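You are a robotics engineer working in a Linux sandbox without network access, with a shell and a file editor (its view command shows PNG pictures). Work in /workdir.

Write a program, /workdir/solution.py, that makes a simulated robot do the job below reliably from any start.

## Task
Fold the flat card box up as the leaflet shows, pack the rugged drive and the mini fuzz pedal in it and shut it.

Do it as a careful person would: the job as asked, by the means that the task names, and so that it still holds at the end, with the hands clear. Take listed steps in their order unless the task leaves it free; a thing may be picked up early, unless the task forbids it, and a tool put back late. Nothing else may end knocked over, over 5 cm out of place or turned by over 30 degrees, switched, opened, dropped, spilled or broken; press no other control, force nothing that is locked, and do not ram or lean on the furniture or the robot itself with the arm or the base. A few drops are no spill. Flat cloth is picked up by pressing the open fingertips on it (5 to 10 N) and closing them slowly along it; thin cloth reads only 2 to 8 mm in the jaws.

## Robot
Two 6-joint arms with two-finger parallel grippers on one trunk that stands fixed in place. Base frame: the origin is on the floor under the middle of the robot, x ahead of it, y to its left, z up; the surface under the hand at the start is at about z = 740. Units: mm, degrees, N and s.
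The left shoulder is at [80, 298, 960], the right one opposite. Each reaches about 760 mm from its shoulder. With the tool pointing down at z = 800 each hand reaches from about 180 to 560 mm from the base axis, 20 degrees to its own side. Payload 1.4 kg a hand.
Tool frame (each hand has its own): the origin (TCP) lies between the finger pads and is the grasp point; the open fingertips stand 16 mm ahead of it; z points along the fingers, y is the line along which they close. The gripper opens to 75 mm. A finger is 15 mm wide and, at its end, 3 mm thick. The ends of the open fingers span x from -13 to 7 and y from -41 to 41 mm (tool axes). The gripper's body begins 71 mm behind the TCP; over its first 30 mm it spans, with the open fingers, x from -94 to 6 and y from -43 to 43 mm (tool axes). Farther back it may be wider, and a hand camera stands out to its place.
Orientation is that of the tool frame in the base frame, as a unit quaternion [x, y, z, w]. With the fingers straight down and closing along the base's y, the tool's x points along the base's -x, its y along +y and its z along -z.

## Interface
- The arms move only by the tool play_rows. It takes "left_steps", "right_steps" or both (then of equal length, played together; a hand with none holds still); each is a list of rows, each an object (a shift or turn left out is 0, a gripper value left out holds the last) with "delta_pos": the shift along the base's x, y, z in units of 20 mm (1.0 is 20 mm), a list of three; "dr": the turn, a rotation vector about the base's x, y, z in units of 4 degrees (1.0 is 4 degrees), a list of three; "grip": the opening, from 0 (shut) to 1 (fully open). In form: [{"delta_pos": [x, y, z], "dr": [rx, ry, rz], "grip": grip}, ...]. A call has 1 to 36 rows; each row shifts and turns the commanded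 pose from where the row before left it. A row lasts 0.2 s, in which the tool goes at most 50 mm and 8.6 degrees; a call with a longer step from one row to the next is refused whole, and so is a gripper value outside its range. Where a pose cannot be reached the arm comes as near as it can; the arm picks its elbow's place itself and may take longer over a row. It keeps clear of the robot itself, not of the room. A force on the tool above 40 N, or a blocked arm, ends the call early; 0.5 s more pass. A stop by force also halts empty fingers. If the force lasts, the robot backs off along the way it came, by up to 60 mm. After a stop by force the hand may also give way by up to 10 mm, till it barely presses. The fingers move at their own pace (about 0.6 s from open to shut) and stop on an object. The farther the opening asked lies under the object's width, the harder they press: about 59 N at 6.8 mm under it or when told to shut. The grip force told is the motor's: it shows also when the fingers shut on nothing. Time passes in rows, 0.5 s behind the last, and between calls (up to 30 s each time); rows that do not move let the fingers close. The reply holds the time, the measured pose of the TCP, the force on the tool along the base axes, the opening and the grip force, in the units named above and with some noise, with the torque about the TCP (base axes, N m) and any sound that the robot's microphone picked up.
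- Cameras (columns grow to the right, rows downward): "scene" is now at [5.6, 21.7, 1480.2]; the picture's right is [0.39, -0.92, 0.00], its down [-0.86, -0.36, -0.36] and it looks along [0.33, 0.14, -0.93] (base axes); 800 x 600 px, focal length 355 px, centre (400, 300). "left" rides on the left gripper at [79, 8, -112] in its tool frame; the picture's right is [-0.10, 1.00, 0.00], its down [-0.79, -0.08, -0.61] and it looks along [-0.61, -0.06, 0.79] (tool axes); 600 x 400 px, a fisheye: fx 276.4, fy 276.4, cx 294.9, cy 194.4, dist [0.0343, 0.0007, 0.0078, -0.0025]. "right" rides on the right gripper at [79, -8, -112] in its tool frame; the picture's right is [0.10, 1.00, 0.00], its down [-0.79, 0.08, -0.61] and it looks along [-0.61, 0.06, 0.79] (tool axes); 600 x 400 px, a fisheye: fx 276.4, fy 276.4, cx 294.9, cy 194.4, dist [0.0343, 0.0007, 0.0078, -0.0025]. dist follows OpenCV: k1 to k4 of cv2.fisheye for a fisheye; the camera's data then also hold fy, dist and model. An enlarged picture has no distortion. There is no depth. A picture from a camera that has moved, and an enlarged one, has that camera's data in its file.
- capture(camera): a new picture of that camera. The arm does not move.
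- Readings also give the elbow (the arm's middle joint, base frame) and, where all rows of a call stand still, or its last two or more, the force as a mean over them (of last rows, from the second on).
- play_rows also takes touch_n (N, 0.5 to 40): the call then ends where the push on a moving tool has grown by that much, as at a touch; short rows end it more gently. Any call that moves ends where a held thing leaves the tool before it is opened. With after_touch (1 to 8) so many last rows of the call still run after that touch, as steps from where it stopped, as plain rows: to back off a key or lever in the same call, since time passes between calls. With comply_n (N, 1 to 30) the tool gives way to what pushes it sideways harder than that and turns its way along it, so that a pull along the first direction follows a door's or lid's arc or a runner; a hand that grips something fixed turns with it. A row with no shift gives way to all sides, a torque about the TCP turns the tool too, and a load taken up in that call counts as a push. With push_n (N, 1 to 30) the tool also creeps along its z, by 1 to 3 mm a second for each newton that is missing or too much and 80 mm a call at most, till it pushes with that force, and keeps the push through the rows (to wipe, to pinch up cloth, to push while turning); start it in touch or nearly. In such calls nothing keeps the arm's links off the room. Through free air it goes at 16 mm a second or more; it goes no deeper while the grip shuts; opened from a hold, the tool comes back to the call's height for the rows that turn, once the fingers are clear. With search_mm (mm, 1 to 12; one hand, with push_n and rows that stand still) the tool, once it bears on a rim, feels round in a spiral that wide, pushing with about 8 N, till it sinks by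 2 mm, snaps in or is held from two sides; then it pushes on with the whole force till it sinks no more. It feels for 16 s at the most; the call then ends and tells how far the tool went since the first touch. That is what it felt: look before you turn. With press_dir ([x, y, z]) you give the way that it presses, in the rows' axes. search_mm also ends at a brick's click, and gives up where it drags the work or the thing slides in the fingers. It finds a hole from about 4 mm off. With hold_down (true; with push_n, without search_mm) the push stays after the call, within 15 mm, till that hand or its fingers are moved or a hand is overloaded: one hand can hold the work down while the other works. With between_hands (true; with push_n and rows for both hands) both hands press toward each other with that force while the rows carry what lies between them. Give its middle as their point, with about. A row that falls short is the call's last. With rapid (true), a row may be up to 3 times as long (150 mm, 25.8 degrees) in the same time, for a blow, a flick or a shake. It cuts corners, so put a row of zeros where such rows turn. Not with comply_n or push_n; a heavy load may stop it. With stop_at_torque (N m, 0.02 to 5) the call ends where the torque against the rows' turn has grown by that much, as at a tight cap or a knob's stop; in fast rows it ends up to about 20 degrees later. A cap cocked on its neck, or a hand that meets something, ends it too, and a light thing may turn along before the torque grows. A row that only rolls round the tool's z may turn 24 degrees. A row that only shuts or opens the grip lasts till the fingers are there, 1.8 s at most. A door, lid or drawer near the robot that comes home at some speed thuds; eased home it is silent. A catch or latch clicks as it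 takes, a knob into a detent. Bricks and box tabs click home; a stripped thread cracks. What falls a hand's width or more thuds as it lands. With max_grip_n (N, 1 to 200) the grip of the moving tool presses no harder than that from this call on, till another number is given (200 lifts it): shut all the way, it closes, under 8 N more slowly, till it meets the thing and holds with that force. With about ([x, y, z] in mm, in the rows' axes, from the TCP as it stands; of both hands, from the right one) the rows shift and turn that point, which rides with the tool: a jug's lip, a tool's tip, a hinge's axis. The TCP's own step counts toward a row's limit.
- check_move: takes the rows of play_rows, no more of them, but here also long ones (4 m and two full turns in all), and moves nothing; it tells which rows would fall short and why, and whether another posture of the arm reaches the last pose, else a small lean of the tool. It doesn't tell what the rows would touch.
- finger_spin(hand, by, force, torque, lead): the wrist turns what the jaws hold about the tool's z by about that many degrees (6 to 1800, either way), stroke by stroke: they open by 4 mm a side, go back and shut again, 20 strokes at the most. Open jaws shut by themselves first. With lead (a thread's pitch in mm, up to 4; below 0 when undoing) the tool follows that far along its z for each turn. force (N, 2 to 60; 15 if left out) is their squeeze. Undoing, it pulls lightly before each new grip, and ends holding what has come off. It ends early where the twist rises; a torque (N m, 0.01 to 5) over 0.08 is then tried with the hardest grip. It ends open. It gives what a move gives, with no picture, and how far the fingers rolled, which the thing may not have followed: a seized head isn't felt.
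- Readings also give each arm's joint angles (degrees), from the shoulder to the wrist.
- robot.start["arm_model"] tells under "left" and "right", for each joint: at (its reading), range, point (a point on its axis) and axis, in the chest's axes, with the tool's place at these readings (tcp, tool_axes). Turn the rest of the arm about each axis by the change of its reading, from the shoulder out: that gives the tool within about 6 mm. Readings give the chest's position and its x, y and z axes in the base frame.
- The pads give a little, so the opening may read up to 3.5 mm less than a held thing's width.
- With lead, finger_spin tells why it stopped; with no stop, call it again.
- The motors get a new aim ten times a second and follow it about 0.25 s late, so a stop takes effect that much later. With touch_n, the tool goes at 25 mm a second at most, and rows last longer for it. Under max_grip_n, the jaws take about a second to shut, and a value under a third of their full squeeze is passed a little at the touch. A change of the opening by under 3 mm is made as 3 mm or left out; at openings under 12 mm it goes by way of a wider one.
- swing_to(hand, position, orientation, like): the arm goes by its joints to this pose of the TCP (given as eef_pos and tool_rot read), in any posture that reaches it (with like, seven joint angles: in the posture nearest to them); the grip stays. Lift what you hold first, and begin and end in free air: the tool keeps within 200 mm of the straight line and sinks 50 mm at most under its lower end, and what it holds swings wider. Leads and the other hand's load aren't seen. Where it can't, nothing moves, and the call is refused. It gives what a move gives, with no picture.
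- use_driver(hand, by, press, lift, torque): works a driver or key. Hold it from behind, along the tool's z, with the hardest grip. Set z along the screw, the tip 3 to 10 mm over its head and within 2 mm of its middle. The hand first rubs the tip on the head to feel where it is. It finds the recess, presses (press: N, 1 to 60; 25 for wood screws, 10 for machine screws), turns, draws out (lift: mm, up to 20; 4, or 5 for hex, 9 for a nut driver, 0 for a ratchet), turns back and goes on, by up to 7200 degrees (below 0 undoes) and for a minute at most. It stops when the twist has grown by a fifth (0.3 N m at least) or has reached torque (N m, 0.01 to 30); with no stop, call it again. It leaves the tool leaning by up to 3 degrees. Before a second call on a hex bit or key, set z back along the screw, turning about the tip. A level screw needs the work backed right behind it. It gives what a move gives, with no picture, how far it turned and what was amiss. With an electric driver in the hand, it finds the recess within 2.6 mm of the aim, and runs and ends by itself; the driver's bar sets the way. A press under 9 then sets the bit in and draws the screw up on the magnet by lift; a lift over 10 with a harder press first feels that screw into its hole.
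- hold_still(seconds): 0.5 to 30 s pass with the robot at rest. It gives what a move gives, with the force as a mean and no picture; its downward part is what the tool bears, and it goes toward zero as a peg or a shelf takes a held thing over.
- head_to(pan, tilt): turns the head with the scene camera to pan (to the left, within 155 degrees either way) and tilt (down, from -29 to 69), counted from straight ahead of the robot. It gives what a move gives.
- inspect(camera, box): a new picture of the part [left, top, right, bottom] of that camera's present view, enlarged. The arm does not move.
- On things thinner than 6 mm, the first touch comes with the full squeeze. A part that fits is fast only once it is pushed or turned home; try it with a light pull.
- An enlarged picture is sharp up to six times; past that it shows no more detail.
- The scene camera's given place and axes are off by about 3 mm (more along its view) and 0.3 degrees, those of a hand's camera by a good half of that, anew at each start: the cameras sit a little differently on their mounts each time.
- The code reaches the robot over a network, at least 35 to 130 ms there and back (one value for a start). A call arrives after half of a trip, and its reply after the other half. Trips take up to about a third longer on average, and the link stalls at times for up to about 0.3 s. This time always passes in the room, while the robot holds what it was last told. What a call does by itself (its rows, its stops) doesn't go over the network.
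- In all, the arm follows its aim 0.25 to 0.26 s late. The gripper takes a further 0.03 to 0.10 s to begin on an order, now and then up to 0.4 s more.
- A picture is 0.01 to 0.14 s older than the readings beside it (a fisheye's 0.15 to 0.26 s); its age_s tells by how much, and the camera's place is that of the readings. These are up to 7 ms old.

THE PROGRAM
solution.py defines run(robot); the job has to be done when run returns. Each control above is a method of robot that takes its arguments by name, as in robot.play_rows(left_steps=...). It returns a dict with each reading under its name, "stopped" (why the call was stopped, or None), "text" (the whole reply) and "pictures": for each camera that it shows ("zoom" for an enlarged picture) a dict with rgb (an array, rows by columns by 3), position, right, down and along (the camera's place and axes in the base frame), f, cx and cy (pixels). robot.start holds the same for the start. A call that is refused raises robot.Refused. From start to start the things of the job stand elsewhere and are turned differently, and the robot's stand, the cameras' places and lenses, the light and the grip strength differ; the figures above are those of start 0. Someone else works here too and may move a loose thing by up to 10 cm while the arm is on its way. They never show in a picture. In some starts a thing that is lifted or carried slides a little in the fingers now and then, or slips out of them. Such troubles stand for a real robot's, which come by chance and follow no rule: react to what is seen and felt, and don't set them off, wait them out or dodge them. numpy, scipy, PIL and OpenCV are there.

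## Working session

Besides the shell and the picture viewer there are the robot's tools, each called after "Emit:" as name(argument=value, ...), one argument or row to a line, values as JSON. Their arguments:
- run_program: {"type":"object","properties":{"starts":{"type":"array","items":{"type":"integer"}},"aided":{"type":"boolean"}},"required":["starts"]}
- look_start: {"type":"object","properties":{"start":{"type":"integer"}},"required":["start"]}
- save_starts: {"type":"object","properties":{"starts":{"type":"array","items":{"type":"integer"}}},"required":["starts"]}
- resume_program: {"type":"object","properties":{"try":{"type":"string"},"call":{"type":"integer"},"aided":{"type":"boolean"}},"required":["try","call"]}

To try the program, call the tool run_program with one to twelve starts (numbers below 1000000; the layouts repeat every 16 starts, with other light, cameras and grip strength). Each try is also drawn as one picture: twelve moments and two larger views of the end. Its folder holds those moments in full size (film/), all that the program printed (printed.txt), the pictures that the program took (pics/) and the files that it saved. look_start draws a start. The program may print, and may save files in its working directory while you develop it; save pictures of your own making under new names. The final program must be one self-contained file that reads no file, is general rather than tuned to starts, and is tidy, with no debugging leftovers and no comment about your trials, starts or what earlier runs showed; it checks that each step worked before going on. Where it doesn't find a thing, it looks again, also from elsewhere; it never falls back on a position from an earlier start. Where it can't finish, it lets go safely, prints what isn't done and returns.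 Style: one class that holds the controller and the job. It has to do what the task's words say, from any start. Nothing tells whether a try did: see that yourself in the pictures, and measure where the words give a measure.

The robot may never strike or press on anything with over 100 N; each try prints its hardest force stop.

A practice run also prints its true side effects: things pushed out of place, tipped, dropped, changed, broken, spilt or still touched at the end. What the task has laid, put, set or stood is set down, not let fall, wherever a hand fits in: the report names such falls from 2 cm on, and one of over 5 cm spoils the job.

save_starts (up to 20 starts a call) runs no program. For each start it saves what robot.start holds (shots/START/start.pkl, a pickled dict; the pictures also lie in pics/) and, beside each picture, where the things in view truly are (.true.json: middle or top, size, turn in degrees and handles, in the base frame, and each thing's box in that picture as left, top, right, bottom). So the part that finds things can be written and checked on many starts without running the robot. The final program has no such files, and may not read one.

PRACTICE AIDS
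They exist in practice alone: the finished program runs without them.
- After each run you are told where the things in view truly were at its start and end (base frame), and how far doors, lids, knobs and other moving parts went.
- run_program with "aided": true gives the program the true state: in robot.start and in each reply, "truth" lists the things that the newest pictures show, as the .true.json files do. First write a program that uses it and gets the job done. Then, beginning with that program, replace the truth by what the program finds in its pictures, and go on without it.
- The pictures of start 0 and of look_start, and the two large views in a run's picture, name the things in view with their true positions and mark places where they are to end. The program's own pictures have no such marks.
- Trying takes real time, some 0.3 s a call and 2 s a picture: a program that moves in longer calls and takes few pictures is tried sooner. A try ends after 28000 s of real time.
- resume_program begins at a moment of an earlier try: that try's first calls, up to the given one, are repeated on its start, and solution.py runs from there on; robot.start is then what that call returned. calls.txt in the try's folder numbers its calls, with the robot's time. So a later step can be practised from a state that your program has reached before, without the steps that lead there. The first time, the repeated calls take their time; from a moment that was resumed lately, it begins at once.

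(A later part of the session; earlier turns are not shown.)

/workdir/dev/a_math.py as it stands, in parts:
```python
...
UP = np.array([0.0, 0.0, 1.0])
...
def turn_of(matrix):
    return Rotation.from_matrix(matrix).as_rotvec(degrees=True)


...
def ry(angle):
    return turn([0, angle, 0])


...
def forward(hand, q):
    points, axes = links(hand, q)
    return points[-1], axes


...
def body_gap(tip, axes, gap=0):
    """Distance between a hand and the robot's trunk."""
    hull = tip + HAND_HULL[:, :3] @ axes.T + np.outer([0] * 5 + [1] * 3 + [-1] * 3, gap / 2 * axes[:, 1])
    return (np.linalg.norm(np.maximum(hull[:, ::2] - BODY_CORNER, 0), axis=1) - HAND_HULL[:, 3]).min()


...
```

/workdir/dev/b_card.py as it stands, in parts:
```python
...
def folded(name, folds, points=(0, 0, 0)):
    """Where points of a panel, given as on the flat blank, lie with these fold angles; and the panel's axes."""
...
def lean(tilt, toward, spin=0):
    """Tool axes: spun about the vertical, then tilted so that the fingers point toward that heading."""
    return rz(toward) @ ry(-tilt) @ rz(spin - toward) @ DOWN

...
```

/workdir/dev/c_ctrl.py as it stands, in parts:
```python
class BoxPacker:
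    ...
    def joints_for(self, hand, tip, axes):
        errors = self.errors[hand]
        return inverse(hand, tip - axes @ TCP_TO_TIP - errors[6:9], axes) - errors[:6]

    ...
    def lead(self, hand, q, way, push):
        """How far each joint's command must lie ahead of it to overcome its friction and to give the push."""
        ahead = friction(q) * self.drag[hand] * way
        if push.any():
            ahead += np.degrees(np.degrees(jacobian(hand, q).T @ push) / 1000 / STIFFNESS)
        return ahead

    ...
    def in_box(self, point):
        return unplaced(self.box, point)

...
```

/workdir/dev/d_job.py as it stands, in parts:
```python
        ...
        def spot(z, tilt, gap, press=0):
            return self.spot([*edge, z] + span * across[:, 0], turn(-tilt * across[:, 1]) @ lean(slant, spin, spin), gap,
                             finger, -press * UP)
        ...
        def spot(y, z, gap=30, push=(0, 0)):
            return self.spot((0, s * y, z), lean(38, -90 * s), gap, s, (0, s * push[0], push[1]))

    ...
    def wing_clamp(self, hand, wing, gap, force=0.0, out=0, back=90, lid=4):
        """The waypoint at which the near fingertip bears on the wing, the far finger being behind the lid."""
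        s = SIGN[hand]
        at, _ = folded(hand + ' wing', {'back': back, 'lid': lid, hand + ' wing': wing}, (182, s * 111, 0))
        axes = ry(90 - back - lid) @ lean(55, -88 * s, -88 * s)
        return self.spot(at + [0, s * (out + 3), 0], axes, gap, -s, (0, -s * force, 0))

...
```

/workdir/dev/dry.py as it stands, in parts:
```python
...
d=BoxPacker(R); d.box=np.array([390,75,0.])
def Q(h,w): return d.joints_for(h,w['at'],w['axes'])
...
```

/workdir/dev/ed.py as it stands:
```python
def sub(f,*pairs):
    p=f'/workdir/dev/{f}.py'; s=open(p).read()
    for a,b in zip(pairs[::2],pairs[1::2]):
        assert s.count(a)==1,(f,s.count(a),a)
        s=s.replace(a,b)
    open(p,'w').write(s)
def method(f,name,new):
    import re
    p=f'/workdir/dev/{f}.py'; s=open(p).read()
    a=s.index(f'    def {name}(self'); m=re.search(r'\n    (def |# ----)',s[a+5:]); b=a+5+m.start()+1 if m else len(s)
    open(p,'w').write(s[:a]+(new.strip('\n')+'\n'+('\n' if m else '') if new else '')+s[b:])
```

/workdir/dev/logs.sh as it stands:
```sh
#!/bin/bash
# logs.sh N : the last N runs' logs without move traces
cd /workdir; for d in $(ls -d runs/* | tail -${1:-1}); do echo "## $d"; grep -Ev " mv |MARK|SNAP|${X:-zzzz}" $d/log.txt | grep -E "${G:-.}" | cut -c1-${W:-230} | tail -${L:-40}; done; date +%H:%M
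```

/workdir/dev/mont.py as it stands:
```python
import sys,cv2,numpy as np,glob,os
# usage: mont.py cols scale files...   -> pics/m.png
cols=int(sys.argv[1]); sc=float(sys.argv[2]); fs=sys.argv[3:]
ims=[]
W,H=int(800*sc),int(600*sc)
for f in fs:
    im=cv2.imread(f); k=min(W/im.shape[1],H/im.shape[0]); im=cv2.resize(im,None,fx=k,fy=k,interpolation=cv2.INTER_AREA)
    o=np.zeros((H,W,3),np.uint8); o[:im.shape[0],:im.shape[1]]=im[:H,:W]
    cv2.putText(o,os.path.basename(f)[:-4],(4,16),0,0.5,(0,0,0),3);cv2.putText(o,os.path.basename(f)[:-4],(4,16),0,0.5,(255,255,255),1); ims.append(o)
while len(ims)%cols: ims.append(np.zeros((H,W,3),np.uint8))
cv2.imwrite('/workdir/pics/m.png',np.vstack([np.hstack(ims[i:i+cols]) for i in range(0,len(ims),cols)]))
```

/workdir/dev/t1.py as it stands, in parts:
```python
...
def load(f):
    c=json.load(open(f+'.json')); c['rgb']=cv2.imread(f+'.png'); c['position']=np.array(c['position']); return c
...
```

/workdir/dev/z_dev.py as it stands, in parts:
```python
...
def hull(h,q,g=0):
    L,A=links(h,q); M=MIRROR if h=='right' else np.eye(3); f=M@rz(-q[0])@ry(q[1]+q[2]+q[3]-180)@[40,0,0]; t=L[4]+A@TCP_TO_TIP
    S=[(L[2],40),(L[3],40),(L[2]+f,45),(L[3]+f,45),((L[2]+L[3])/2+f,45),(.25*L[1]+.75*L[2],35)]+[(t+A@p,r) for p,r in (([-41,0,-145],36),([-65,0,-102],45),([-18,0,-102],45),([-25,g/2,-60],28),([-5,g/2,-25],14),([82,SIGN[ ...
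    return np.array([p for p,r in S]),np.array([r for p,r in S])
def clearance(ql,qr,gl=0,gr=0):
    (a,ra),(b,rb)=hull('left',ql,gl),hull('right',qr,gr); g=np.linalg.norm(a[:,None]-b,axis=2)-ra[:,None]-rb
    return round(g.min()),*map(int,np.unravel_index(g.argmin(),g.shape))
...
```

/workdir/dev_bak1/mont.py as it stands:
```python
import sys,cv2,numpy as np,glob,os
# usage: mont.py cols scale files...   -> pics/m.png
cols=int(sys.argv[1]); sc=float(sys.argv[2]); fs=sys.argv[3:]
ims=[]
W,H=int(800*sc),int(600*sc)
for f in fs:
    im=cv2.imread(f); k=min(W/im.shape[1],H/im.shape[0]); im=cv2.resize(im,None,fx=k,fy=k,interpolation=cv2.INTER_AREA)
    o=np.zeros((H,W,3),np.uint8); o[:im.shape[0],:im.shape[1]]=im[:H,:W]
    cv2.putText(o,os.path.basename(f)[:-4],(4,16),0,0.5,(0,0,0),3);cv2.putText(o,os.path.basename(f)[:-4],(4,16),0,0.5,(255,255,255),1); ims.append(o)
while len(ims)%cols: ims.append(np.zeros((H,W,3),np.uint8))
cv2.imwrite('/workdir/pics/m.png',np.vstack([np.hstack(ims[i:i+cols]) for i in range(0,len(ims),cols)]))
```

```bash
cd /workdir; tail -32 runs/084_start9/log.txt | cut -c1-170; tail -22 runs/084_start1/log.txt | cut -c1-170; python3 dev/mont.py 3 0.65 $(ls runs/084_start9/pics/*zoom.png | tail -3) $(ls runs/084_start1/pics/*zoom.png | tail -3)
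```

```text
444   mv set_down r [  5.1 -39.4   8. ] err [-1.4 -1.4  1. ] F [0.8 0.6 3.8] w 53.5
445   mv rise r [  5.7 -40.4  64.7] err [ 0.6 -1.  -0.3] F [ 0.1 -0.3 -4.5] w 53.5
446   mv pack r [ -15.3 -152.3   75.7] err [-1.8 -2.3  0.7] F [ 5.9  5.8 -1.3] w 74.5
447   mv rise r [ -13.5 -150.7  113.2] err [1.8 1.6 3.2] F [-2.2 -0.5 -4.3] w 74.5
448   mv park r [-137.1 -449.3  222.1] err [-1.7 -0.   2.1] F [ 6.1 -0.3  1.9] w 74.5
449 box [385.9  69.2  -0.1] 0.8
451 item pedal [391.9  27.9  -0.1] 92 -0.0
451 CHECK packing the pedal True ls=88/89 rs=90/89 lf=90/0 rf=90/0 lb=91/91 rb=94/96 F=90/89 T=78/85 I=101/95 B=45/45 fl=52/73 lw=104/103 rw=103/103 box [385.9  69.2  -0.
451 === MARK close t 910.5
451 === MARK a16 t 910.5
451 TRY shutting the lid
452   mv travel l [178.3   6.1 161.7] err [-1.2 -0.5 -1.9] F [-13.    4.9  -3. ] w 74.9
453   mv pull_lid l [178.8   7.4  87.4] err [-0.7  0.7 -1.2] F [-0.3 -0.9  2.7] w 74.9
454   mv pull_lid l [137.9   8.1 109.3] err [5.4 1.5 1.9] F [10.9 -2.7  0.5] w 74.9
455   mv pull_lid l [ 39.    8.2 136. ] err [-0.2  1.5 -2.2] F [ 8.4 -3.  -0.8] w 74.9
456   mv pull_lid l [ -0.    9.5 131.9] err [ 2.7  2.9 -0.1] F [ 9.9 -2.7  0.2] w 74.9
457   mv pull_lid l [-17.3   7.8 125.2] err [9.1 1.1 5.1] F [ 8.1 -2.7  1.9] w 74.9
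458   mv pull_lid l [-38.1   6.4 109.2] err [ 5.6 -0.3  3.9] F [ 7.  -2.4  0.6] w 74.9
459   mv pull_lid l [-53.9   6.4  88.8] err [ 4.2 -0.3  3.6] F [1.5 1.3 5.5] w 74.9
460   mv travel r [106.5 -99.9  87.9] err [-3.5  0.1 -2.1] F [-9.2 -3.5  1. ] w 0.0
461   mv back_stop r [109.4  35.8   8.7] err [ 1.4 -2.2  0.7] F [ 1.6 -0.8  2.9] w 0.0
462   mv go r [103.7  35.6   6.8] err [ 5.7 -2.4  0.8] F [12.   5.6 -2.9] w 0.0
463   mv go r [101.3  35.4   6.6] err [ 3.3 -2.6  0.6] F [12.5  7.  -4.2] w 0.0
464   mv go r [100.3  37.5   7.3] err [ 2.3 -0.5  1.3] F [-7.7 -7.6  3. ] w 0.0
465   mv go r [100.   37.6   7.6] err [ 2.  -0.4  1.6] F [-0.5 -1.9  2.1] w 0.0
466   mv back_stop r [97.7 34.2  3.7] err [-0.3 -3.8  1.7] F [-8.5 -9.  20.5] w 0.0
467 STOPPED stopped in row 10 (right hand): the arm was blocked (hand on something outside); the commanded pose is now the measured one
467 TROUBLE [('shut_lid', 1302), ('tuck_flap', 1293), ('move', 1500), ('move', 415), ('play', 1470), ('play', 444), ('send', 482)] RuntimeError('stopped in row 10 (right 
468 SNAP trouble B=84 F=90 I=101 lb=89 lf=90 lw=103 ls=89 L=73 fl=-4 rb=89 rw=103 T=78 box=[376, 57, 741],4,t0
469 STOPPED stopped in row 4 (right hand): the arm was blocked (hand on something outside); the commanded pose is now the measured one
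469 EXC [('experiment', 1559), ('job', 1531), ('close', 1440), ('attempt', 1515), ('attempt', 1316), ('withdraw', 553), ('rise', 539), ('move', 1500), ('move', 415), ('pl
469 === MARK end t 948.5
494 TRY shutting the lid
495   mv travel l [181.1   4.6 162.6] err [ 1.7 -2.  -1. ] F [-13.2   3.6  -2.8] w 73.3
496   mv pull_lid l [178.3   7.4  87.4] err [-1.2  0.7 -1.2] F [ 0.7 -0.2  3.4] w 73.3
497   mv pull_lid l [136.3   9.6 108.7] err [3.8 3.  1.3] F [11.  -1.8 -0.5] w 73.5
498   mv pull_lid l [ 39.3   7.7 134.2] err [ 0.1  1.1 -3.9] F [ 9.9 -2.7 -0.1] w 73.5
499   mv pull_lid l [ -3.    9.9 130.5] err [-0.2  3.3 -1.4] F [ 8.9 -2.5  0.8] w 73.5
500   mv pull_lid l [-24.2   8.2 120.4] err [2.1 1.5 0.3] F [ 8.5 -1.6  1.3] w 73.5
501   mv pull_lid l [-35.    6.7 111.6] err [8.7 0.  6.4] F [ 8.  -1.9  1.1] w 73.5
502   mv pull_lid l [-48.7   5.5  93.2] err [ 9.4 -1.2  7.9] F [1.  1.4 5.9] w 73.5
503   mv travel r [105.4 -99.3  87.5] err [-4.6  0.7 -2.5] F [-10.2  -3.8   0.9] w 0.0
504   mv back_stop r [108.6  35.5   7.6] err [ 0.6 -2.5 -0.4] F [ 2.  -0.9  3.9] w 0.0
505   mv go r [104.4  35.2   5.4] err [ 6.4 -2.8 -0.6] F [13.1  8.1 -4. ] w 0.0
506   mv go r [102.9  36.4   5.4] err [ 4.9 -1.6 -0.6] F [13.2  8.1 -3.7] w 0.0
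507   mv go r [99.6 37.1  5.7] err [ 1.6 -0.9 -0.3] F [11.2  7.3 -4.3] w 0.0
508   mv back_stop r [95.9 34.1 -0.4] err [-2.1 -3.9 -2.4] F [-7.6 -8.1 19.9] w 0.0
509 STOPPED stopped in row 10 (left hand): the held thing left the tool; the commanded pose is now the measured one
510 STOPPED stopped in row 3 (right hand): the arm was blocked (hand on something outside); the commanded pose is now the measured one
510 TROUBLE [('shut_lid', 1302), ('tuck_flap', 1293), ('move', 1500), ('move', 415), ('play', 1470), ('play', 444), ('send', 486), ('send', 482)] RuntimeError('stopped in
511 SNAP trouble B=71 F=90 I=102 lb=94 lf=90 lw=103 ls=88 L=32 fl=59 rb=88 rw=103 T=77 box=[328, 56, 741],5,t0
512 STOPPED stopped in row 4 (right hand): the arm was blocked (hand on something outside); the commanded pose is now the measured one
512 EXC [('experiment', 1559), ('job', 1531), ('close', 1440), ('attempt', 1515), ('attempt', 1316), ('withdraw', 553), ('rise', 539), ('move', 1500), ('move', 415), ('pl
512 === MARK end t 1039.1
```

View /workdir/pics/m.png

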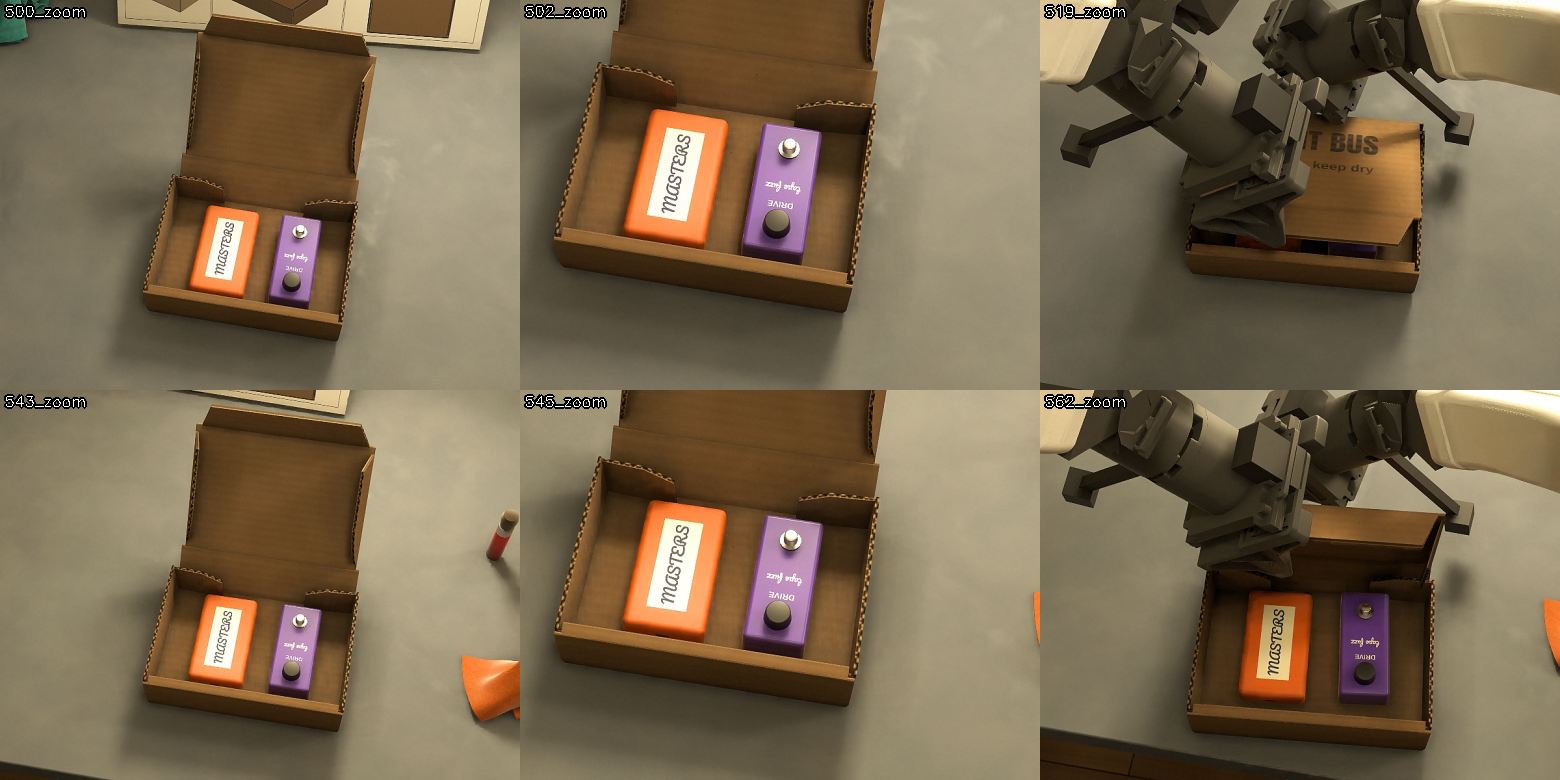

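```bash
cd /workdir && for r in 084_start9 084_start1; do grep -A16 "mv both r" runs/$r/log.txt | grep -v "both l" | cut -c1-120 | head -18; done; head -14 runs/081_start13/log.txt | cut -c1-150
```

```text
376   mv both r [ 81.1 -34.4 165.2] err [ 3.  -4.4 -1.3] F [-1.3 -5.2  5.6] w 2.1
378   mv both r [ 60.  -32.4 176.7] err [ 1.5 -2.4 -1.2] F [-1.  -4.2 -0.4] w 2.1
379   mv fold_flap r [ 31.1 -45.7 200.6] err [1.8 0.6 0.7] F [ 5.8  6.  -1.4] w 24.1
380   mv crease_flap r [ 84.  -32.8 229.7] err [6.5 3.  9.1] F [-7.  -3.4 -0.9] w 44.4
381   mv go r [ 76.8 -34.9 199.5] err [-0.6  0.8 -0.1] F [7.6 5.6 2.4] w 44.4
382   mv crease_flap r [ 80.6 -32.6 189.3] err [4.  3.2 4.6] F [7.4 4.3 2.9] w 44.4
383   mv crease_flap r [ 84.1 -33.4 183.8] err [12.7  2.3  6.1] F [14.1  7.4  6.2] w 41.3
384   mv crease_flap r [ 85.5 -33.7 180.6] err [17.6  1.9 10.9] F [11.9  4.4  6.9] w 38.1
385   mv crease_flap r [ 86.2 -33.7 177.1] err [19.9  1.8 15.5] F [11.4  3.9  8.1] w 31.5
386   mv crease_flap r [ 86.7 -33.2 173.8] err [21.6  2.2 17.6] F [11.2  4.   8.9] w 24.1
387   mv crease_flap r [ 87.5 -32.3 161.7] err [20.8  3.  11.4] F [ 0.9 -0.4  7.1] w 15.7
389   mv crease_flap r [ 75.8 -37.9 197.2] err [ 4.7 -2.1 -4.5] F [-10.8  -6.6  -5.1] w 42.3
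390   mv park r [-136.6 -450.   221.2] err [-0.9  2.2  1.2] F [ 6.7 -1.6  2.3] w 42.3
391   mv release_wing l [ 86.  121.1 114.6] err [-1.7 -1.4 -0.4] F [-11.6  -3.5   0.4] w 50.4
392   mv park l [-133.9  306.1  219.5] err [-0.7 -1.6 -0.5] F [6.2 0.8 3. ] w 50.4
393 box [360.2  60.1  15.2] 0.8
393 CHECK folding the wings and the flap in pic ls=88/89 rs=-0/89 lf=90/0 lb=91/91 rb=0/96 F=90/89 T=77/85 I=11/95 B=0/4
393 === MARK a13 t 813.4
422   mv both r [ 78.7 -33.1 164.2] err [ 0.6 -3.1 -2.3] F [-2.1 -4.8  5.4] w 2.0
424   mv both r [ 59.8 -32.1 177.2] err [ 1.3 -2.1 -0.6] F [-1.  -0.9  0.2] w 2.0
425   mv fold_flap r [ 30.8 -47.2 198.7] err [ 1.5 -0.9 -1.2] F [ 5.9  6.3 -1.8] w 24.0
426   mv crease_flap r [ 79.4 -38.  217.9] err [ 2.  -2.3 -2.7] F [-14.9  -8.1  -5.5] w 44.0
427   mv go r [ 78.  -36.8 200.6] err [ 0.6 -1.1  1. ] F [10.4  5.5  2.5] w 44.0
428   mv crease_flap r [ 80.5 -35.9 185. ] err [ 3.9 -0.1  0.3] F [14.4  6.5  4.4] w 44.0
429   mv crease_flap r [ 80.1 -36.8 180.3] err [ 8.7 -1.1  2.6] F [14.9  7.   5.5] w 40.7
430   mv crease_flap r [ 81.3 -36.5 177.8] err [13.3 -0.8  8.1] F [10.2  3.6  5.8] w 37.6
431   mv crease_flap r [ 84.9 -34.3 174.1] err [18.7  1.2 12.4] F [12.8  4.9  7.6] w 31.5
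432   mv crease_flap r [ 86.1 -33.1 169. ] err [21.1  2.3 12.8] F [11.4  4.6  7.9] w 24.0
433   mv crease_flap r [ 83.1 -31.2 167.9] err [16.4  4.  17.6] F [-0.5 -1.5  9.6] w 15.6
435   mv crease_flap r [ 73.7 -37.8 202.6] err [ 2.7 -2.   0.9] F [-13.4  -7.7  -5.2] w 42.0
436   mv park r [-136.9 -456.   222.6] err [-1.5  3.8  2.6] F [ 5.2 -0.5  1.7] w 42.0
437   mv release_wing l [ 87.1 121.5 115.2] err [-0.6 -1.   0.2] F [-11.2  -4.9   0.1] w 50.2
438   mv park l [-135.2  300.   221.1] err [-1.3 -0.2  1.1] F [7.  1.5 2. ] w 50.2
439 box [361.2  68.1  17.5] 0.9
439 CHECK folding the wings and the flap in pic ls=88/89 rs=-0/88 lf=90/0 lb=94/95 rb=0/94 F=90/89 T=77/85 I=102/95 B=0/
439 === MARK a16 t 910.5
382 (55, 44, 0.5) 44.2 0.4 [array([-3.3, -3.7,  0.6]), array([ 4.3,  1.6, -2.3])] B=77 L=11 fl=67 box=[379, 67, 741],8,t0
384 (75, 42, 2.5) 41.2 0.1 [array([-3.2, -3.8,  0.7]), array([3.6, 2.2, 2.5])] fl=86 box=[379, 67, 741],9,t0
386 (95, 38, 4) 38.0 0.0 [array([-3.3, -3.8,  0.7]), array([1.2, 2.4, 3.7])] L=12 fl=102
388 (115, 32, 4.5) 32.3 2.6 [array([-3.4, -3.8,  0.8]), array([ 0.5,  2.7, -0.3])] B=76 fl=108 box=[379, 66, 741],9,t0
390 (130, 24, 4.5) 24.4 3.3 [array([-3.1, -3.8,  0.9]), array([-3.2,  2.5, -5.2])] fl=115 box=[378, 67, 741],8,t0
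391 STOPPED stopped in row 4 (right hand): the held thing left the tool; the commanded pose is now the measured one
392 (150, 16, 3) 16.8 1.6 [array([-3. , -3.4,  0.6]), array([ -5.7,   1.5, -10.9])] L=13 fl=131
396 L=12 fl=74 box=[378, 67, 741],9,t0
399 lw=104 box=[367, 50, 741],19,t0
400 CHEAT lb=92 lf=90 lw=104 ls=89 box=[367, 50, 741],19,t0
400 === MARK open t 706.6 F [5.8, 0.9, 1.5] [1.0, 0.0, 0.8]
404 grip 53.5
408 over 53.5 (array([ 2.7, 31. , 52. ]), array([ 0.2,  0. , -3.6]))
411 low (array([ 2.8, 33.2, 16. ]), array([-3.9, -2.8,  2.2]))
```

```bash
cd /workdir && cat dev/dry.py; cat > /tmp/s1.py <<'E'
exec(open('/workdir/dev/dry.py').read())
d.box=np.array([386.,72,0])
def grip(back,lid,flap,ln,y,flip=0):
    at,axes=folded('flap',dict(back=back,lid=lid,flap=flap),(250,y,1.5))
    return d.spot(at,axes@ry(90)@lean(ln,90,90+flip))
for B in (50,60,70,80):
  l=d.wing_clamp('left',170,0,0,0,B,0); ql=d.joints_for('left',l['at'],l['axes']); print(B,'left',ql.round())
  for ln in (10,24,35,45,55):
    out=[]
    for fl in (100,132):
        p=grip(B,0,fl,ln,-45); q=d.joints_for('right',p['at'],p['axes'])
        out+=[q.round()]
    if np.isfinite(q).all():
        P,r=hull('right',q); P=d.in_box(P); out+=[clearance(ql,q)[0],round(body_gap(p['at'],p['axes'])),'low',round((P[:,2]-r).min()),P[(P[:,2]-r).argmin()].round()]
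    print('  ',ln,*out)
E
python3 /tmp/s1.py
```

```text
# dry.py : helper for offline reach / clearance questions
import glob,os,numpy as np
os.chdir('/tmp')
src=''.join(open(f).read() for f in sorted(glob.glob('/workdir/dev/[a-z]_*.py')))
STATE='';VERBOSE=False
exec(src)
class R: start={h+k:v for h in HANDS for k,v in (('_eef_pos',[300,SIGN[h]*300,1000]),('_tool_rot',[0,1,0,0]))}
d=BoxPacker(R); d.box=np.array([390,75,0.])
def Q(h,w): return d.joints_for(h,w['at'],w['axes'])
def ok(h,w): return d.reaches(h,w['at'],w['axes'])
def pair(l,r): return ok('left',l),ok('right',r),clearance(Q('left',l),Q('right',r)) if np.isfinite([Q('left',l),Q('right',r)]).all() else None
50 left [nan nan nan nan nan nan]Traceback (most recent call last):
  File "/tmp/s1.py", line 14, in <module>
    P,r=hull('right',q); P=d.in_box(P); out+=[clearance(ql,q)[0],round(body_gap(p['at'],p['axes'])),'low',round((P[:,2]-r).min()),P[(P[:,2]-r).argmin()].round()]
                                              ~~~~~~~~~^^^^^^
  File "<string>", line 1456, in clearance
ValueError: cannot convert float NaN to integer
```

```bash
cd /workdir && sed -i "s/^  for ln in/  if not np.isfinite(ql).all(): ql=np.array([0,10,80,85,90,0.])\n  for ln in/" /tmp/s1.py && python3 /tmp/s1.py
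```

```text
50 left [nan nan nan nan nan nan]
   10 [ 46.  42.  96. -14. 120. -65.] [ 49.  63. 103. -78. 129. -92.] 241 137 low 78 [-79. -92. 118.]
   24 [ 42.  38. 107. -27. 103. -70.] [ 44.  60. 112. -84. 110. -91.] 262 138 low 79 [ 36. -27. 124.]
   35 [ 37.  36. 113. -35.  89. -72.] [ 40.  58. 116. -86.  95. -91.] 280 149 low 79 [ 35. -50. 124.]
   45 [ 33.  37. 115. -41.  75. -74.] [ 35.  58. 118. -87.  80. -91.] 298 164 low 79 [ 38. -71. 124.]
   55 [ 29.  39. 115. -45.  61. -74.] [ 30.  58. 117. -86.  65. -91.] 316 185 low 79 [ 44. -91. 124.]
60 left [nan nan nan nan nan nan]
   10 [ 50.  40. 107. -33. 126. -71.] [  51.   69.  102.  -96.  129. -102.] 240 118 low 43 [-95. -91.  83.]
   24 [ 45.  37. 117. -45. 109. -75.] [ 46.  65. 112. -99. 111. -99.] 262 120 low 48 [ -97. -134.   88.]
   35 [ 41.  35. 122. -51.  94. -77.] [  41.   63.  117. -100.   96.  -98.] 281 129 low 53 [ -91. -164.   93.]
   45 [ 36.  36. 125. -56.  80. -78.] [  37.   62.  120. -100.   81.  -97.] 298 145 low 58 [ -81. -189.   98.]
   55 [ 31.  38. 124. -60.  65. -79.] [ 32.  61. 120. -98.  66. -97.] 315 165 low 63 [ -65. -210.  103.]
70 left [  4.  56.  60.  75.  34. -79.]
   10 [ 53.  42. 116. -55. 133. -79.] [  52.   76.   99. -112.  128. -112.] 75 103 low 6 [-106.  -88.   46.]
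   24 [ 49.  39. 125. -64. 114. -82.] [  48.   72.  110. -113.  111. -107.] 99 105 low 15 [-109. -133.   55.]
   35 [ 44.  38. 130. -70.  99. -83.] [  43.   69.  116. -113.   96. -105.] 113 114 low 23 [-104. -164.   63.]
   45 [ 39.  38. 132. -73.  84. -84.] [  38.   67.  119. -112.   82. -104.] 117 129 low 32 [ -95. -189.   72.]
   55 [ 34.  39. 132. -75.  69. -84.] [  33.   65.  121. -109.   67. -103.] 121 148 low 42 [ -81. -210.   82.]
80 left [  5.  41.  84.  55.  35. -78.]
   10 [ 57.  49. 120. -79. 137. -90.] [  54.   84.   92. -125.  125. -121.] 75 93 low -30 [-112.  -82.   10.]
   24 [ 53.  46. 129. -85. 119. -90.] [  49.   79.  105. -125.  109. -115.] 99 95 low -19 [-116. -130.   21.]
   35 [ 48.  44. 134. -89. 103. -90.] [  45.   76.  113. -125.   95. -112.] 113 104 low -8 [-113. -163.   32.]
   45 [ 43.  44. 137. -90.  88. -90.] [  40.   73.  117. -123.   81. -110.] 117 117 low 4 [-106. -189.   44.]
   55 [ 37.  44. 137. -91.  72. -90.] [  35.   70.  120. -120.   67. -109.] 121 135 low 18 [ -94. -211.   58.]
```

```bash
cd /workdir && cat > /tmp/s1.py <<'E'
exec(open('/workdir/dev/dry.py').read())
d.box=np.array([386.,72,0])
def off(h,p,name):
    q=Q(h,p); l=d.lead(h,q,np.zeros(6),p['push']); a,A=forward(h,q); b,B=forward(h,q+l); print(name,q.round(),l.round(1),(b-a).round(),np.linalg.norm(b-a).round(),np.linalg.norm(turn_of(B@A.T)).round())
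off('right',d.spot((98,38,2),lean(45,80,80),push=-16*UP),'stop')
off('right',d.spot((-12,-30,5),lean(35,45,45),push=-20*UP),'hold lid')
off('right',d.spot((0,-20,5),lean(35,90,0),push=-20*UP),'hold side')
off('right',d.spot((15,-30,5),lean(30,90,55),push=-20*UP),'hold front')
E
python3 /tmp/s1.py; grep -n -B14 -A3 "passed its limit" runs/084_start8/log.txt | cut -c1-150 | head -60; ls runs/084_start8/pics/*.png | xargs -n1 basename | tr '\n' ' ' | cut -c700-
```

```text
stop [ 37.  61.  73.   9.  61. -33.] [ 0.   6.5  3.8 10.8  5.  -0. ] [-67. -69. -93.] 133.0 22.0
hold lid [ 48.  38. 114.  -7.  92.   2.] [ 0.   6.4  4.  13.  -0.3 -0. ] [-75. -82. -69.] 131.0 23.0
hold side [34. 51. 94. 14. 62. 39.] [ 0.   6.4  3.5  5.9 11.7 -2.7] [-41. -65. -77.] 109.0 19.0
hold front [ 38.  51.  86.  24.  67. -13.] [ 0.   6.6  3.6  5.   6.9 -1.3] [-44. -59. -67.] 100.0 16.0
290-288   mv pry l [-136.1   12.2   73. ] err [-5.9  2.2 -2. ] F [ 5.2 -5.4 -0.8] w 74.6
291-289   mv rise l [-135.    13.1  107.4] err [ 1.1  0.9 -2.6] F [-0.2  0.8 -4.2] w 74.6
292-290   mv park l [-126.5  301.6  220.1] err [-0.3 -0.9  0.1] F [ 0.7 -0.8 -3.3] w 74.6
293-291 box [382.3  79.6   1.3] 1.0
294-292 box [382.3  79.7   1.3] 1.0
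295-292 CHECK folding the front wall up False ls=85/85 rs=-0/86 lf=84/83 rf=0/81 lb=94/95 F=0/5 box [382.3  79.7   1.3] err [-3.7  0.7  0.3] t0
296-292 === MARK a12 t 584.3
297-292 TRY folding the front wall up
298-293   mv travel l [-135.6   11.8   71.9] err [-5.9  1.8 -0.5] F [-0.  -0.9  4. ] w 74.6
299-294   mv pry l [-131.1   12.6   21.5] err [-1.5  2.6 -1. ] F [-1.3 -0.7  4.2] w 74.6
300-295   mv go l [-129.4   12.5    6.7] err [ 0.3  2.5 -2.7] F [-0.6 -0.3  3.4] w 74.6
301-296   mv go l [-129.3   12.1    6.9] err [ 0.3  2.1 -2.5] F [ 3.5 -5.1 -2.9] w 74.6
302-297   mv go l [-130.5   12.5    7.4] err [-0.9  2.5 -2. ] F [ 5.6 -6.1 -3.9] w 74.6
303-298   mv go l [-131.    11.5    9.3] err [-1.4  1.5 -0.1] F [ 0.6  1.2 -5.8] w 74.6
304:299 STOPPED stopped in row 4 (left hand): the force on the tool passed its limit at 40 N (the readings are from after the stop); the commanded pos
305:299 TROUBLE [('act', 1388), ('pry', 1028), ('move', 1500), ('move', 415), ('play', 1470), ('play', 444), ('send', 482)] RuntimeError('stopped in r
306-300 SNAP trouble I=-1 lb=94 lf=84 ls=85 rb=94 rf=81 rs=86 T=6 box=[386, 79, 742],1,t0
307-301   mv rise l [-129.9   12.2  109.4] err [ 1.5 -2.5 -0.6] F [ 0.4 -0.5 -4.4] w 74.6
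308-302   mv park l [-128.2  304.5  219.6] err [-2.8  1.3 -0.4] F [ 0.3 -0.9 -4.4] w 74.6
zoom.png 311_zoom.png 323_zoom.png 334_zoom.png 335_zoom.png 344_zoom.png 347_zoom.png 360_zoom.png 389_zoom.png 414_zoom.png 427_zoom.png 442_zoom.png 448_zoom.png 460_zoom.png 461_scene.png 462_zoom.png 465_left.png 481_zoom.png 482_scene.png 483_zoom.png 484_scene.png 485_zoom.png 488_left.png 503_zoom.png 504_scene.png 505_zoom.png 521_zoom.png 526_zoom.png 
```

```bash
cd /workdir && sed -n 281,290p runs/084_start8/log.txt | cut -c1-130; grep -A14 "TRY folding the front" runs/084_start8/log.txt | tail -14 | cut -c1-130; grep -A16 "TRY bending" runs/084_start8/log.txt | cut -c1-130 | grep -E "shift|go "; grep -A15 "TRY folding the wings" runs/084_start8/log.txt | cut -c1-130;  a=runs/084_start8/pics; python3 dev/mont.py 3 0.65 $a/344_zoom.png $a/427_zoom.png $a/442_zoom.png $a/505_zoom.png $a/521_zoom.png $a/009_zoom.png
```

```text
281 === MARK build_front t 558.9
281 === MARK a11 t 558.9
281 TRY folding the front wall up
282   mv travel l [-129.3    9.2   73.8] err [ 0.3 -0.8  1.3] F [-0.4  0.3  3.7] w 73.9
283   mv pry l [-128.6    9.8   23.7] err [ 1.  -0.2  1.3] F [-0.1 -0.4  3.5] w 73.9
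284   mv go l [-128.6    9.5    8.5] err [ 1.  -0.5 -0.9] F [ 0.2 -0.9  3.2] w 73.9
285   mv pry l [-130.8   14.    -1.1] err [-1.2  4.  -1.5] F [-4.7  1.1 25. ] w 73.9
286   mv pry l [-132.4   11.1   -0.9] err [-7.3  1.1 -1.6] F [-0.8 -1.2 18.3] w 58.1
287   mv pry l [-121.8   13.3    9.3] err [-5.5  3.3 -9.6] F [-9.1  4.2 16.6] w 30.4
288   mv pry l [-136.1   12.2   73. ] err [-5.9  2.2 -2. ] F [ 5.2 -5.4 -0.8] w 74.6
304   mv travel l [-130.6    8.2   71.5] err [-0.9 -1.8 -1. ] F [ 0.2 -2.7  2.9] w 74.6
305   mv pry l [-129.    12.6   21.5] err [ 0.6  2.6 -1. ] F [-0.4 -1.1  4.1] w 74.6
306   mv go l [-128.4   12.9    8.5] err [ 1.2  2.9 -1. ] F [-1.   3.6  3.6] w 74.6
307   mv go l [-128.8   10.3    9.1] err [ 0.8  0.3 -0.3] F [ 2.8 -1.4 -3.8] w 74.6
308   mv pry l [-129.2   14.3   -1.3] err [ 0.4  4.3 -1.8] F [-7.9  2.4 25.3] w 74.2
309   mv pry l [-129.6   14.2   -0.8] err [-0.   4.2 -0.4] F [ 1.2 -5.1 16.4] w 74.2
310   mv pry l [-130.6   11.    -1.1] err [-5.5  1.  -1.2] F [-0.4  0.5 19.2] w 58.4
311   mv pry l [-125.6   13.2   13.4] err [-9.2  3.2 -5.5] F [-10.3   3.4  18.1] w 42.9
312   mv pry l [-130.8    8.6   73.8] err [-0.6 -1.4 -1.2] F [ 5.5 -5.6 -1.1] w 74.9
313   mv rise l [-127.1    6.7  108.7] err [ 3.6 -1.9 -1.3] F [ 0.7 -0.4 -4.8] w 74.9
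314   mv park l [-122.7  300.8  220.6] err [ 3.2 -2.2  0.6] F [ 2.  -0.  -2.8] w 74.9
315 box [384.   79.4   1.3] 0.9
316   mv travel r [  9.6 -30.6  84.5] err [-5.4 -0.6 -0.5] F [-7.6 -6.2  1.4] w 0.0
317   mv hold_floor r [ 16.6 -31.8   8. ] err [ 1.6 -1.8 -4. ] F [-1.8  0.1  3. ] w 0.0
368   mv go l [-61.9  32.1  12.4] err [1.4 2.1 0.4] F [-0.4 -1.5  3.2] w 40.3
369   mv go l [-61.7  32.   12.3] err [1.6 2.  0.3] F [ 2.  -1.   2.3] w 40.3
370   mv go l [-62.6  30.9  12.6] err [0.7 0.9 0.6] F [ 2.6 -0.6  2. ] w 40.3
371   mv shift_tray l [-63.1  30.5  12. ] err [0.2 0.5 0. ] F [0.8 1.7 3.8] w 8.6
372   mv go l [-64.4  28.7  12.1] err [-1.1 -1.3 -0.9] F [-4.9  5.1  1.9] w 8.6
374   mv shift_tray l [-60.3  29.3  28. ] err [ 0.3 -0.7 -2. ] F [ 7.2 -2.9 -1.2] w 8.6
375   mv shift_tray l [-65.6  32.5   9.6] err [-2.3  2.5 -2.4] F [ 4.6 -2.2 -3. ] w 39.9
378 TRY folding the wings and the flap in
379   mv travel r [-16.3 -32.1  82.7] err [-4.3 -2.1 -2.3] F [-0.6 -0.6  3.9] w 0.0
380   mv hold_floor r [-14.  -34.2   9.4] err [-2.  -4.2 -2.6] F [-0.7  0.8  3.9] w 0.0
381   mv hold_floor r [-18.8 -38.7  -0.8] err [-6.8 -8.7 -5.8] F [-5.  -4.7 25.7] w 0.0
382   mv travel l [182.9 121.3  77. ] err [ 1.2  0.8 -7.6] F [-8.9 -0.3  1.1] w 39.9
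383   mv raise_lid l [179.2 121.6  15.3] err [-2.4  1.  -0.3] F [0.8 0.5 5. ] w 39.6
384   mv raise_lid l [185.7 103.6  15. ] err [ 4.  13.   5.4] F [6.5 3.3 1.1] w 39.9
385   mv follow l [177.2  93.4  39.4] err [ 1.2 -3.6  8. ] F [13.1  1.9 -3.6] w 39.9
386   mv follow l [158.5  89.2  60.6] err [-5.9 -8.8  3.7] F [11.3  2.  -3.7] w 39.9
387   mv follow l [140.3  81.4  79.9] err [ -7.8 -10.4   3.3] F [ 9.4  1.5 -3.9] w 39.9
388   mv follow l [114.9  79.3  93.8] err [-8.6 -8.   2. ] F [ 8.6  2.5 -3.4] w 39.9
389   mv follow l [ 80.3  81.4 101.2] err [-13.3  -7.7  -1.5] F [ 7.9  0.2 -3.5] w 39.9
390   mv follow l [ 48.1  86.7 102.2] err [-13.7  -4.6  -3.9] F [ 7.2  0.8 -4.1] w 39.9
391   mv follow l [26.8 89.6 99.1] err [-13.7  -3.2  -4.7] F [ 6.9  1.  -3.9] w 39.9
392   mv raise_lid l [ 46.  109.1 124.3] err [-11.8   0.1  -4.2] F [-6.1  0.3 -2.2] w 0.0
392 TROUBLE [('fold_lid_parts', 1253), ('raise_lid', 1188), ('check_grip', 1198)] RuntimeError('no grip on the left wing')
```

View /workdir/pics/m.png

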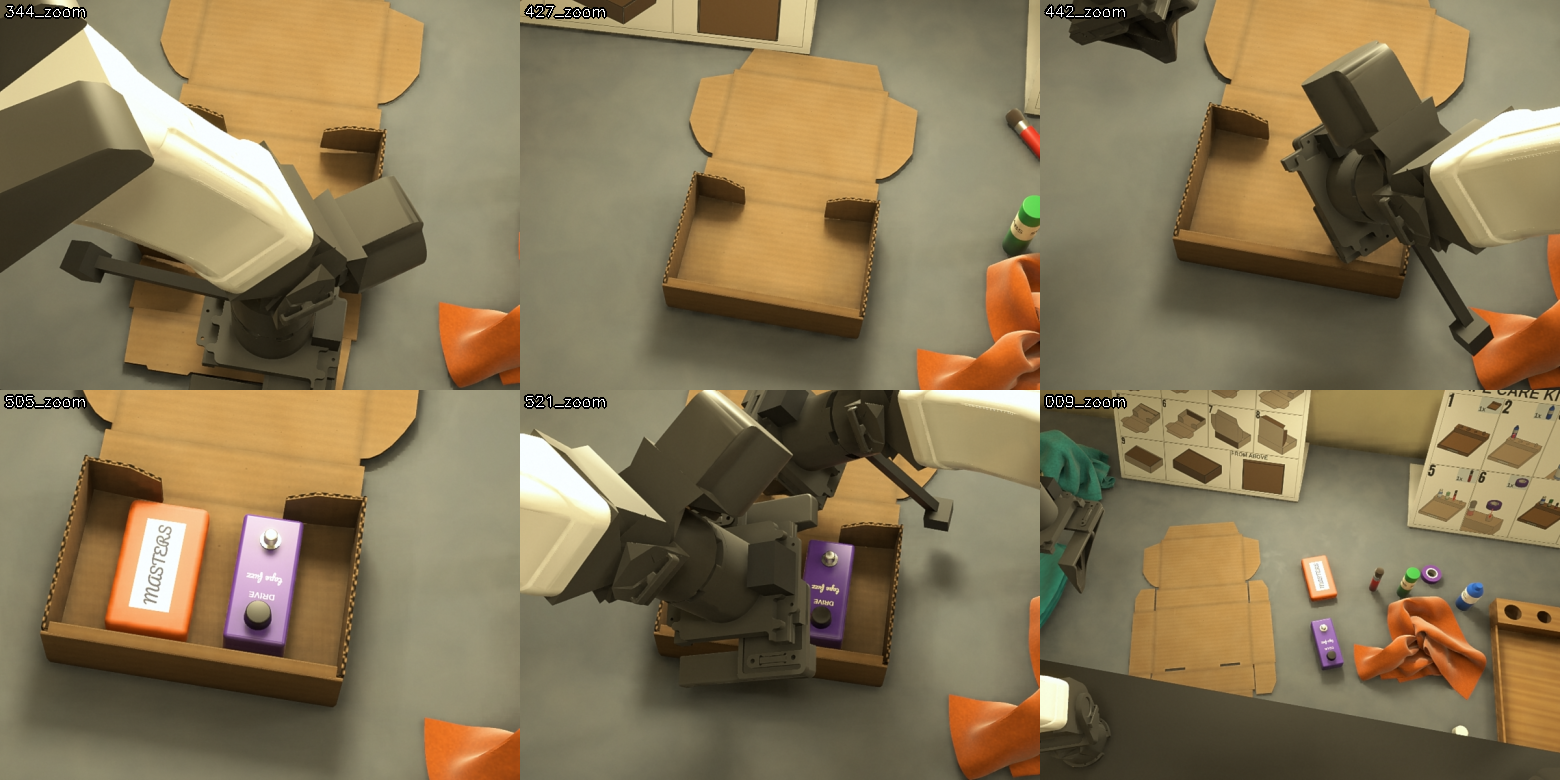

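```bash
cd /workdir && a=runs/084_start8/pics; ls $a/*zoom.png | xargs -n1 basename | tr '\n' ' '| sed 's/_zoom.png//g'; python3 dev/mont.py 4 0.5 $(ls $a/*zoom.png | sed -n '10,21p'); python3 - <<'E'
import pickle
for r in '189':
  S=pickle.load(open(f'/workdir/runs/084_start{r}/states.pkl','rb'))
  st=pickle.loads(S['make_room'][1]); print(st['bench'],st['edge']); print({k:v[0] for k,v in S.items()})
  import cv2; cv2.imwrite(f'/tmp/room{r}.png',st['room'][::-1,::-1]*3)
E
```

```text
004 006 008 009 026 044 068 070 092 094 117 132 155 177 189 190 202 231 245 271 291 311 323 334 335 344 347 360 389 414 427 442 448 460 462 481 483 485 503 505 521 526 [386.  77.   0.] 234.0
{'survey': 0, 'make_room': 37, 'a1': 37, 'a2': 58, 'a3': 66, 'a4': 88, 'a5': 99, 'build_sides': 151, 'a6': 151, 'a7': 187, 'build_ears': 224, 'a8': 224, 'a9': 242, 'a10': 260, 'build_front': 271, 'a11': 271, 'a12': 311, 'a13': 336, 'build_lid': 359, 'a14': 359, 'a15': 370, 'a16': 439, 'fill': 447, 'a17': 449, 'a18': 470, 'close': 494, 'a19': 494, 'end': 512}
[386.  72.   0.] 189.0
{'survey': 0, 'make_room': 37, 'a1': 37, 'a2': 58, 'a3': 77, 'a4': 96, 'build_sides': 149, 'a5': 149, 'a6': 160, 'a7': 197, 'build_ears': 234, 'a8': 234, 'a9': 252, 'a10': 270, 'build_front': 281, 'a11': 281, 'a12': 292, 'a13': 303, 'a14': 343, 'build_lid': 366, 'a15': 366, 'a16': 378, 'a17': 398, 'fill': 410, 'a18': 412, 'a19': 435, 'close': 455, 'a20': 455, 'end': 476}
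[386.  72.   0.] 198.0
{'survey': 0, 'make_room': 37, 'a1': 37, 'a2': 55, 'a3': 68, 'build_sides': 122, 'a4': 122, 'a5': 157, 'build_ears': 195, 'a6': 195, 'a7': 213, 'a8': 231, 'build_front': 242, 'a9': 242, 'a10': 284, 'build_lid': 307, 'a11': 307, 'a12': 319, 'a13': 393, 'fill': 405, 'a14': 407, 'a15': 429, 'close': 451, 'a16': 451, 'end': 469}
```

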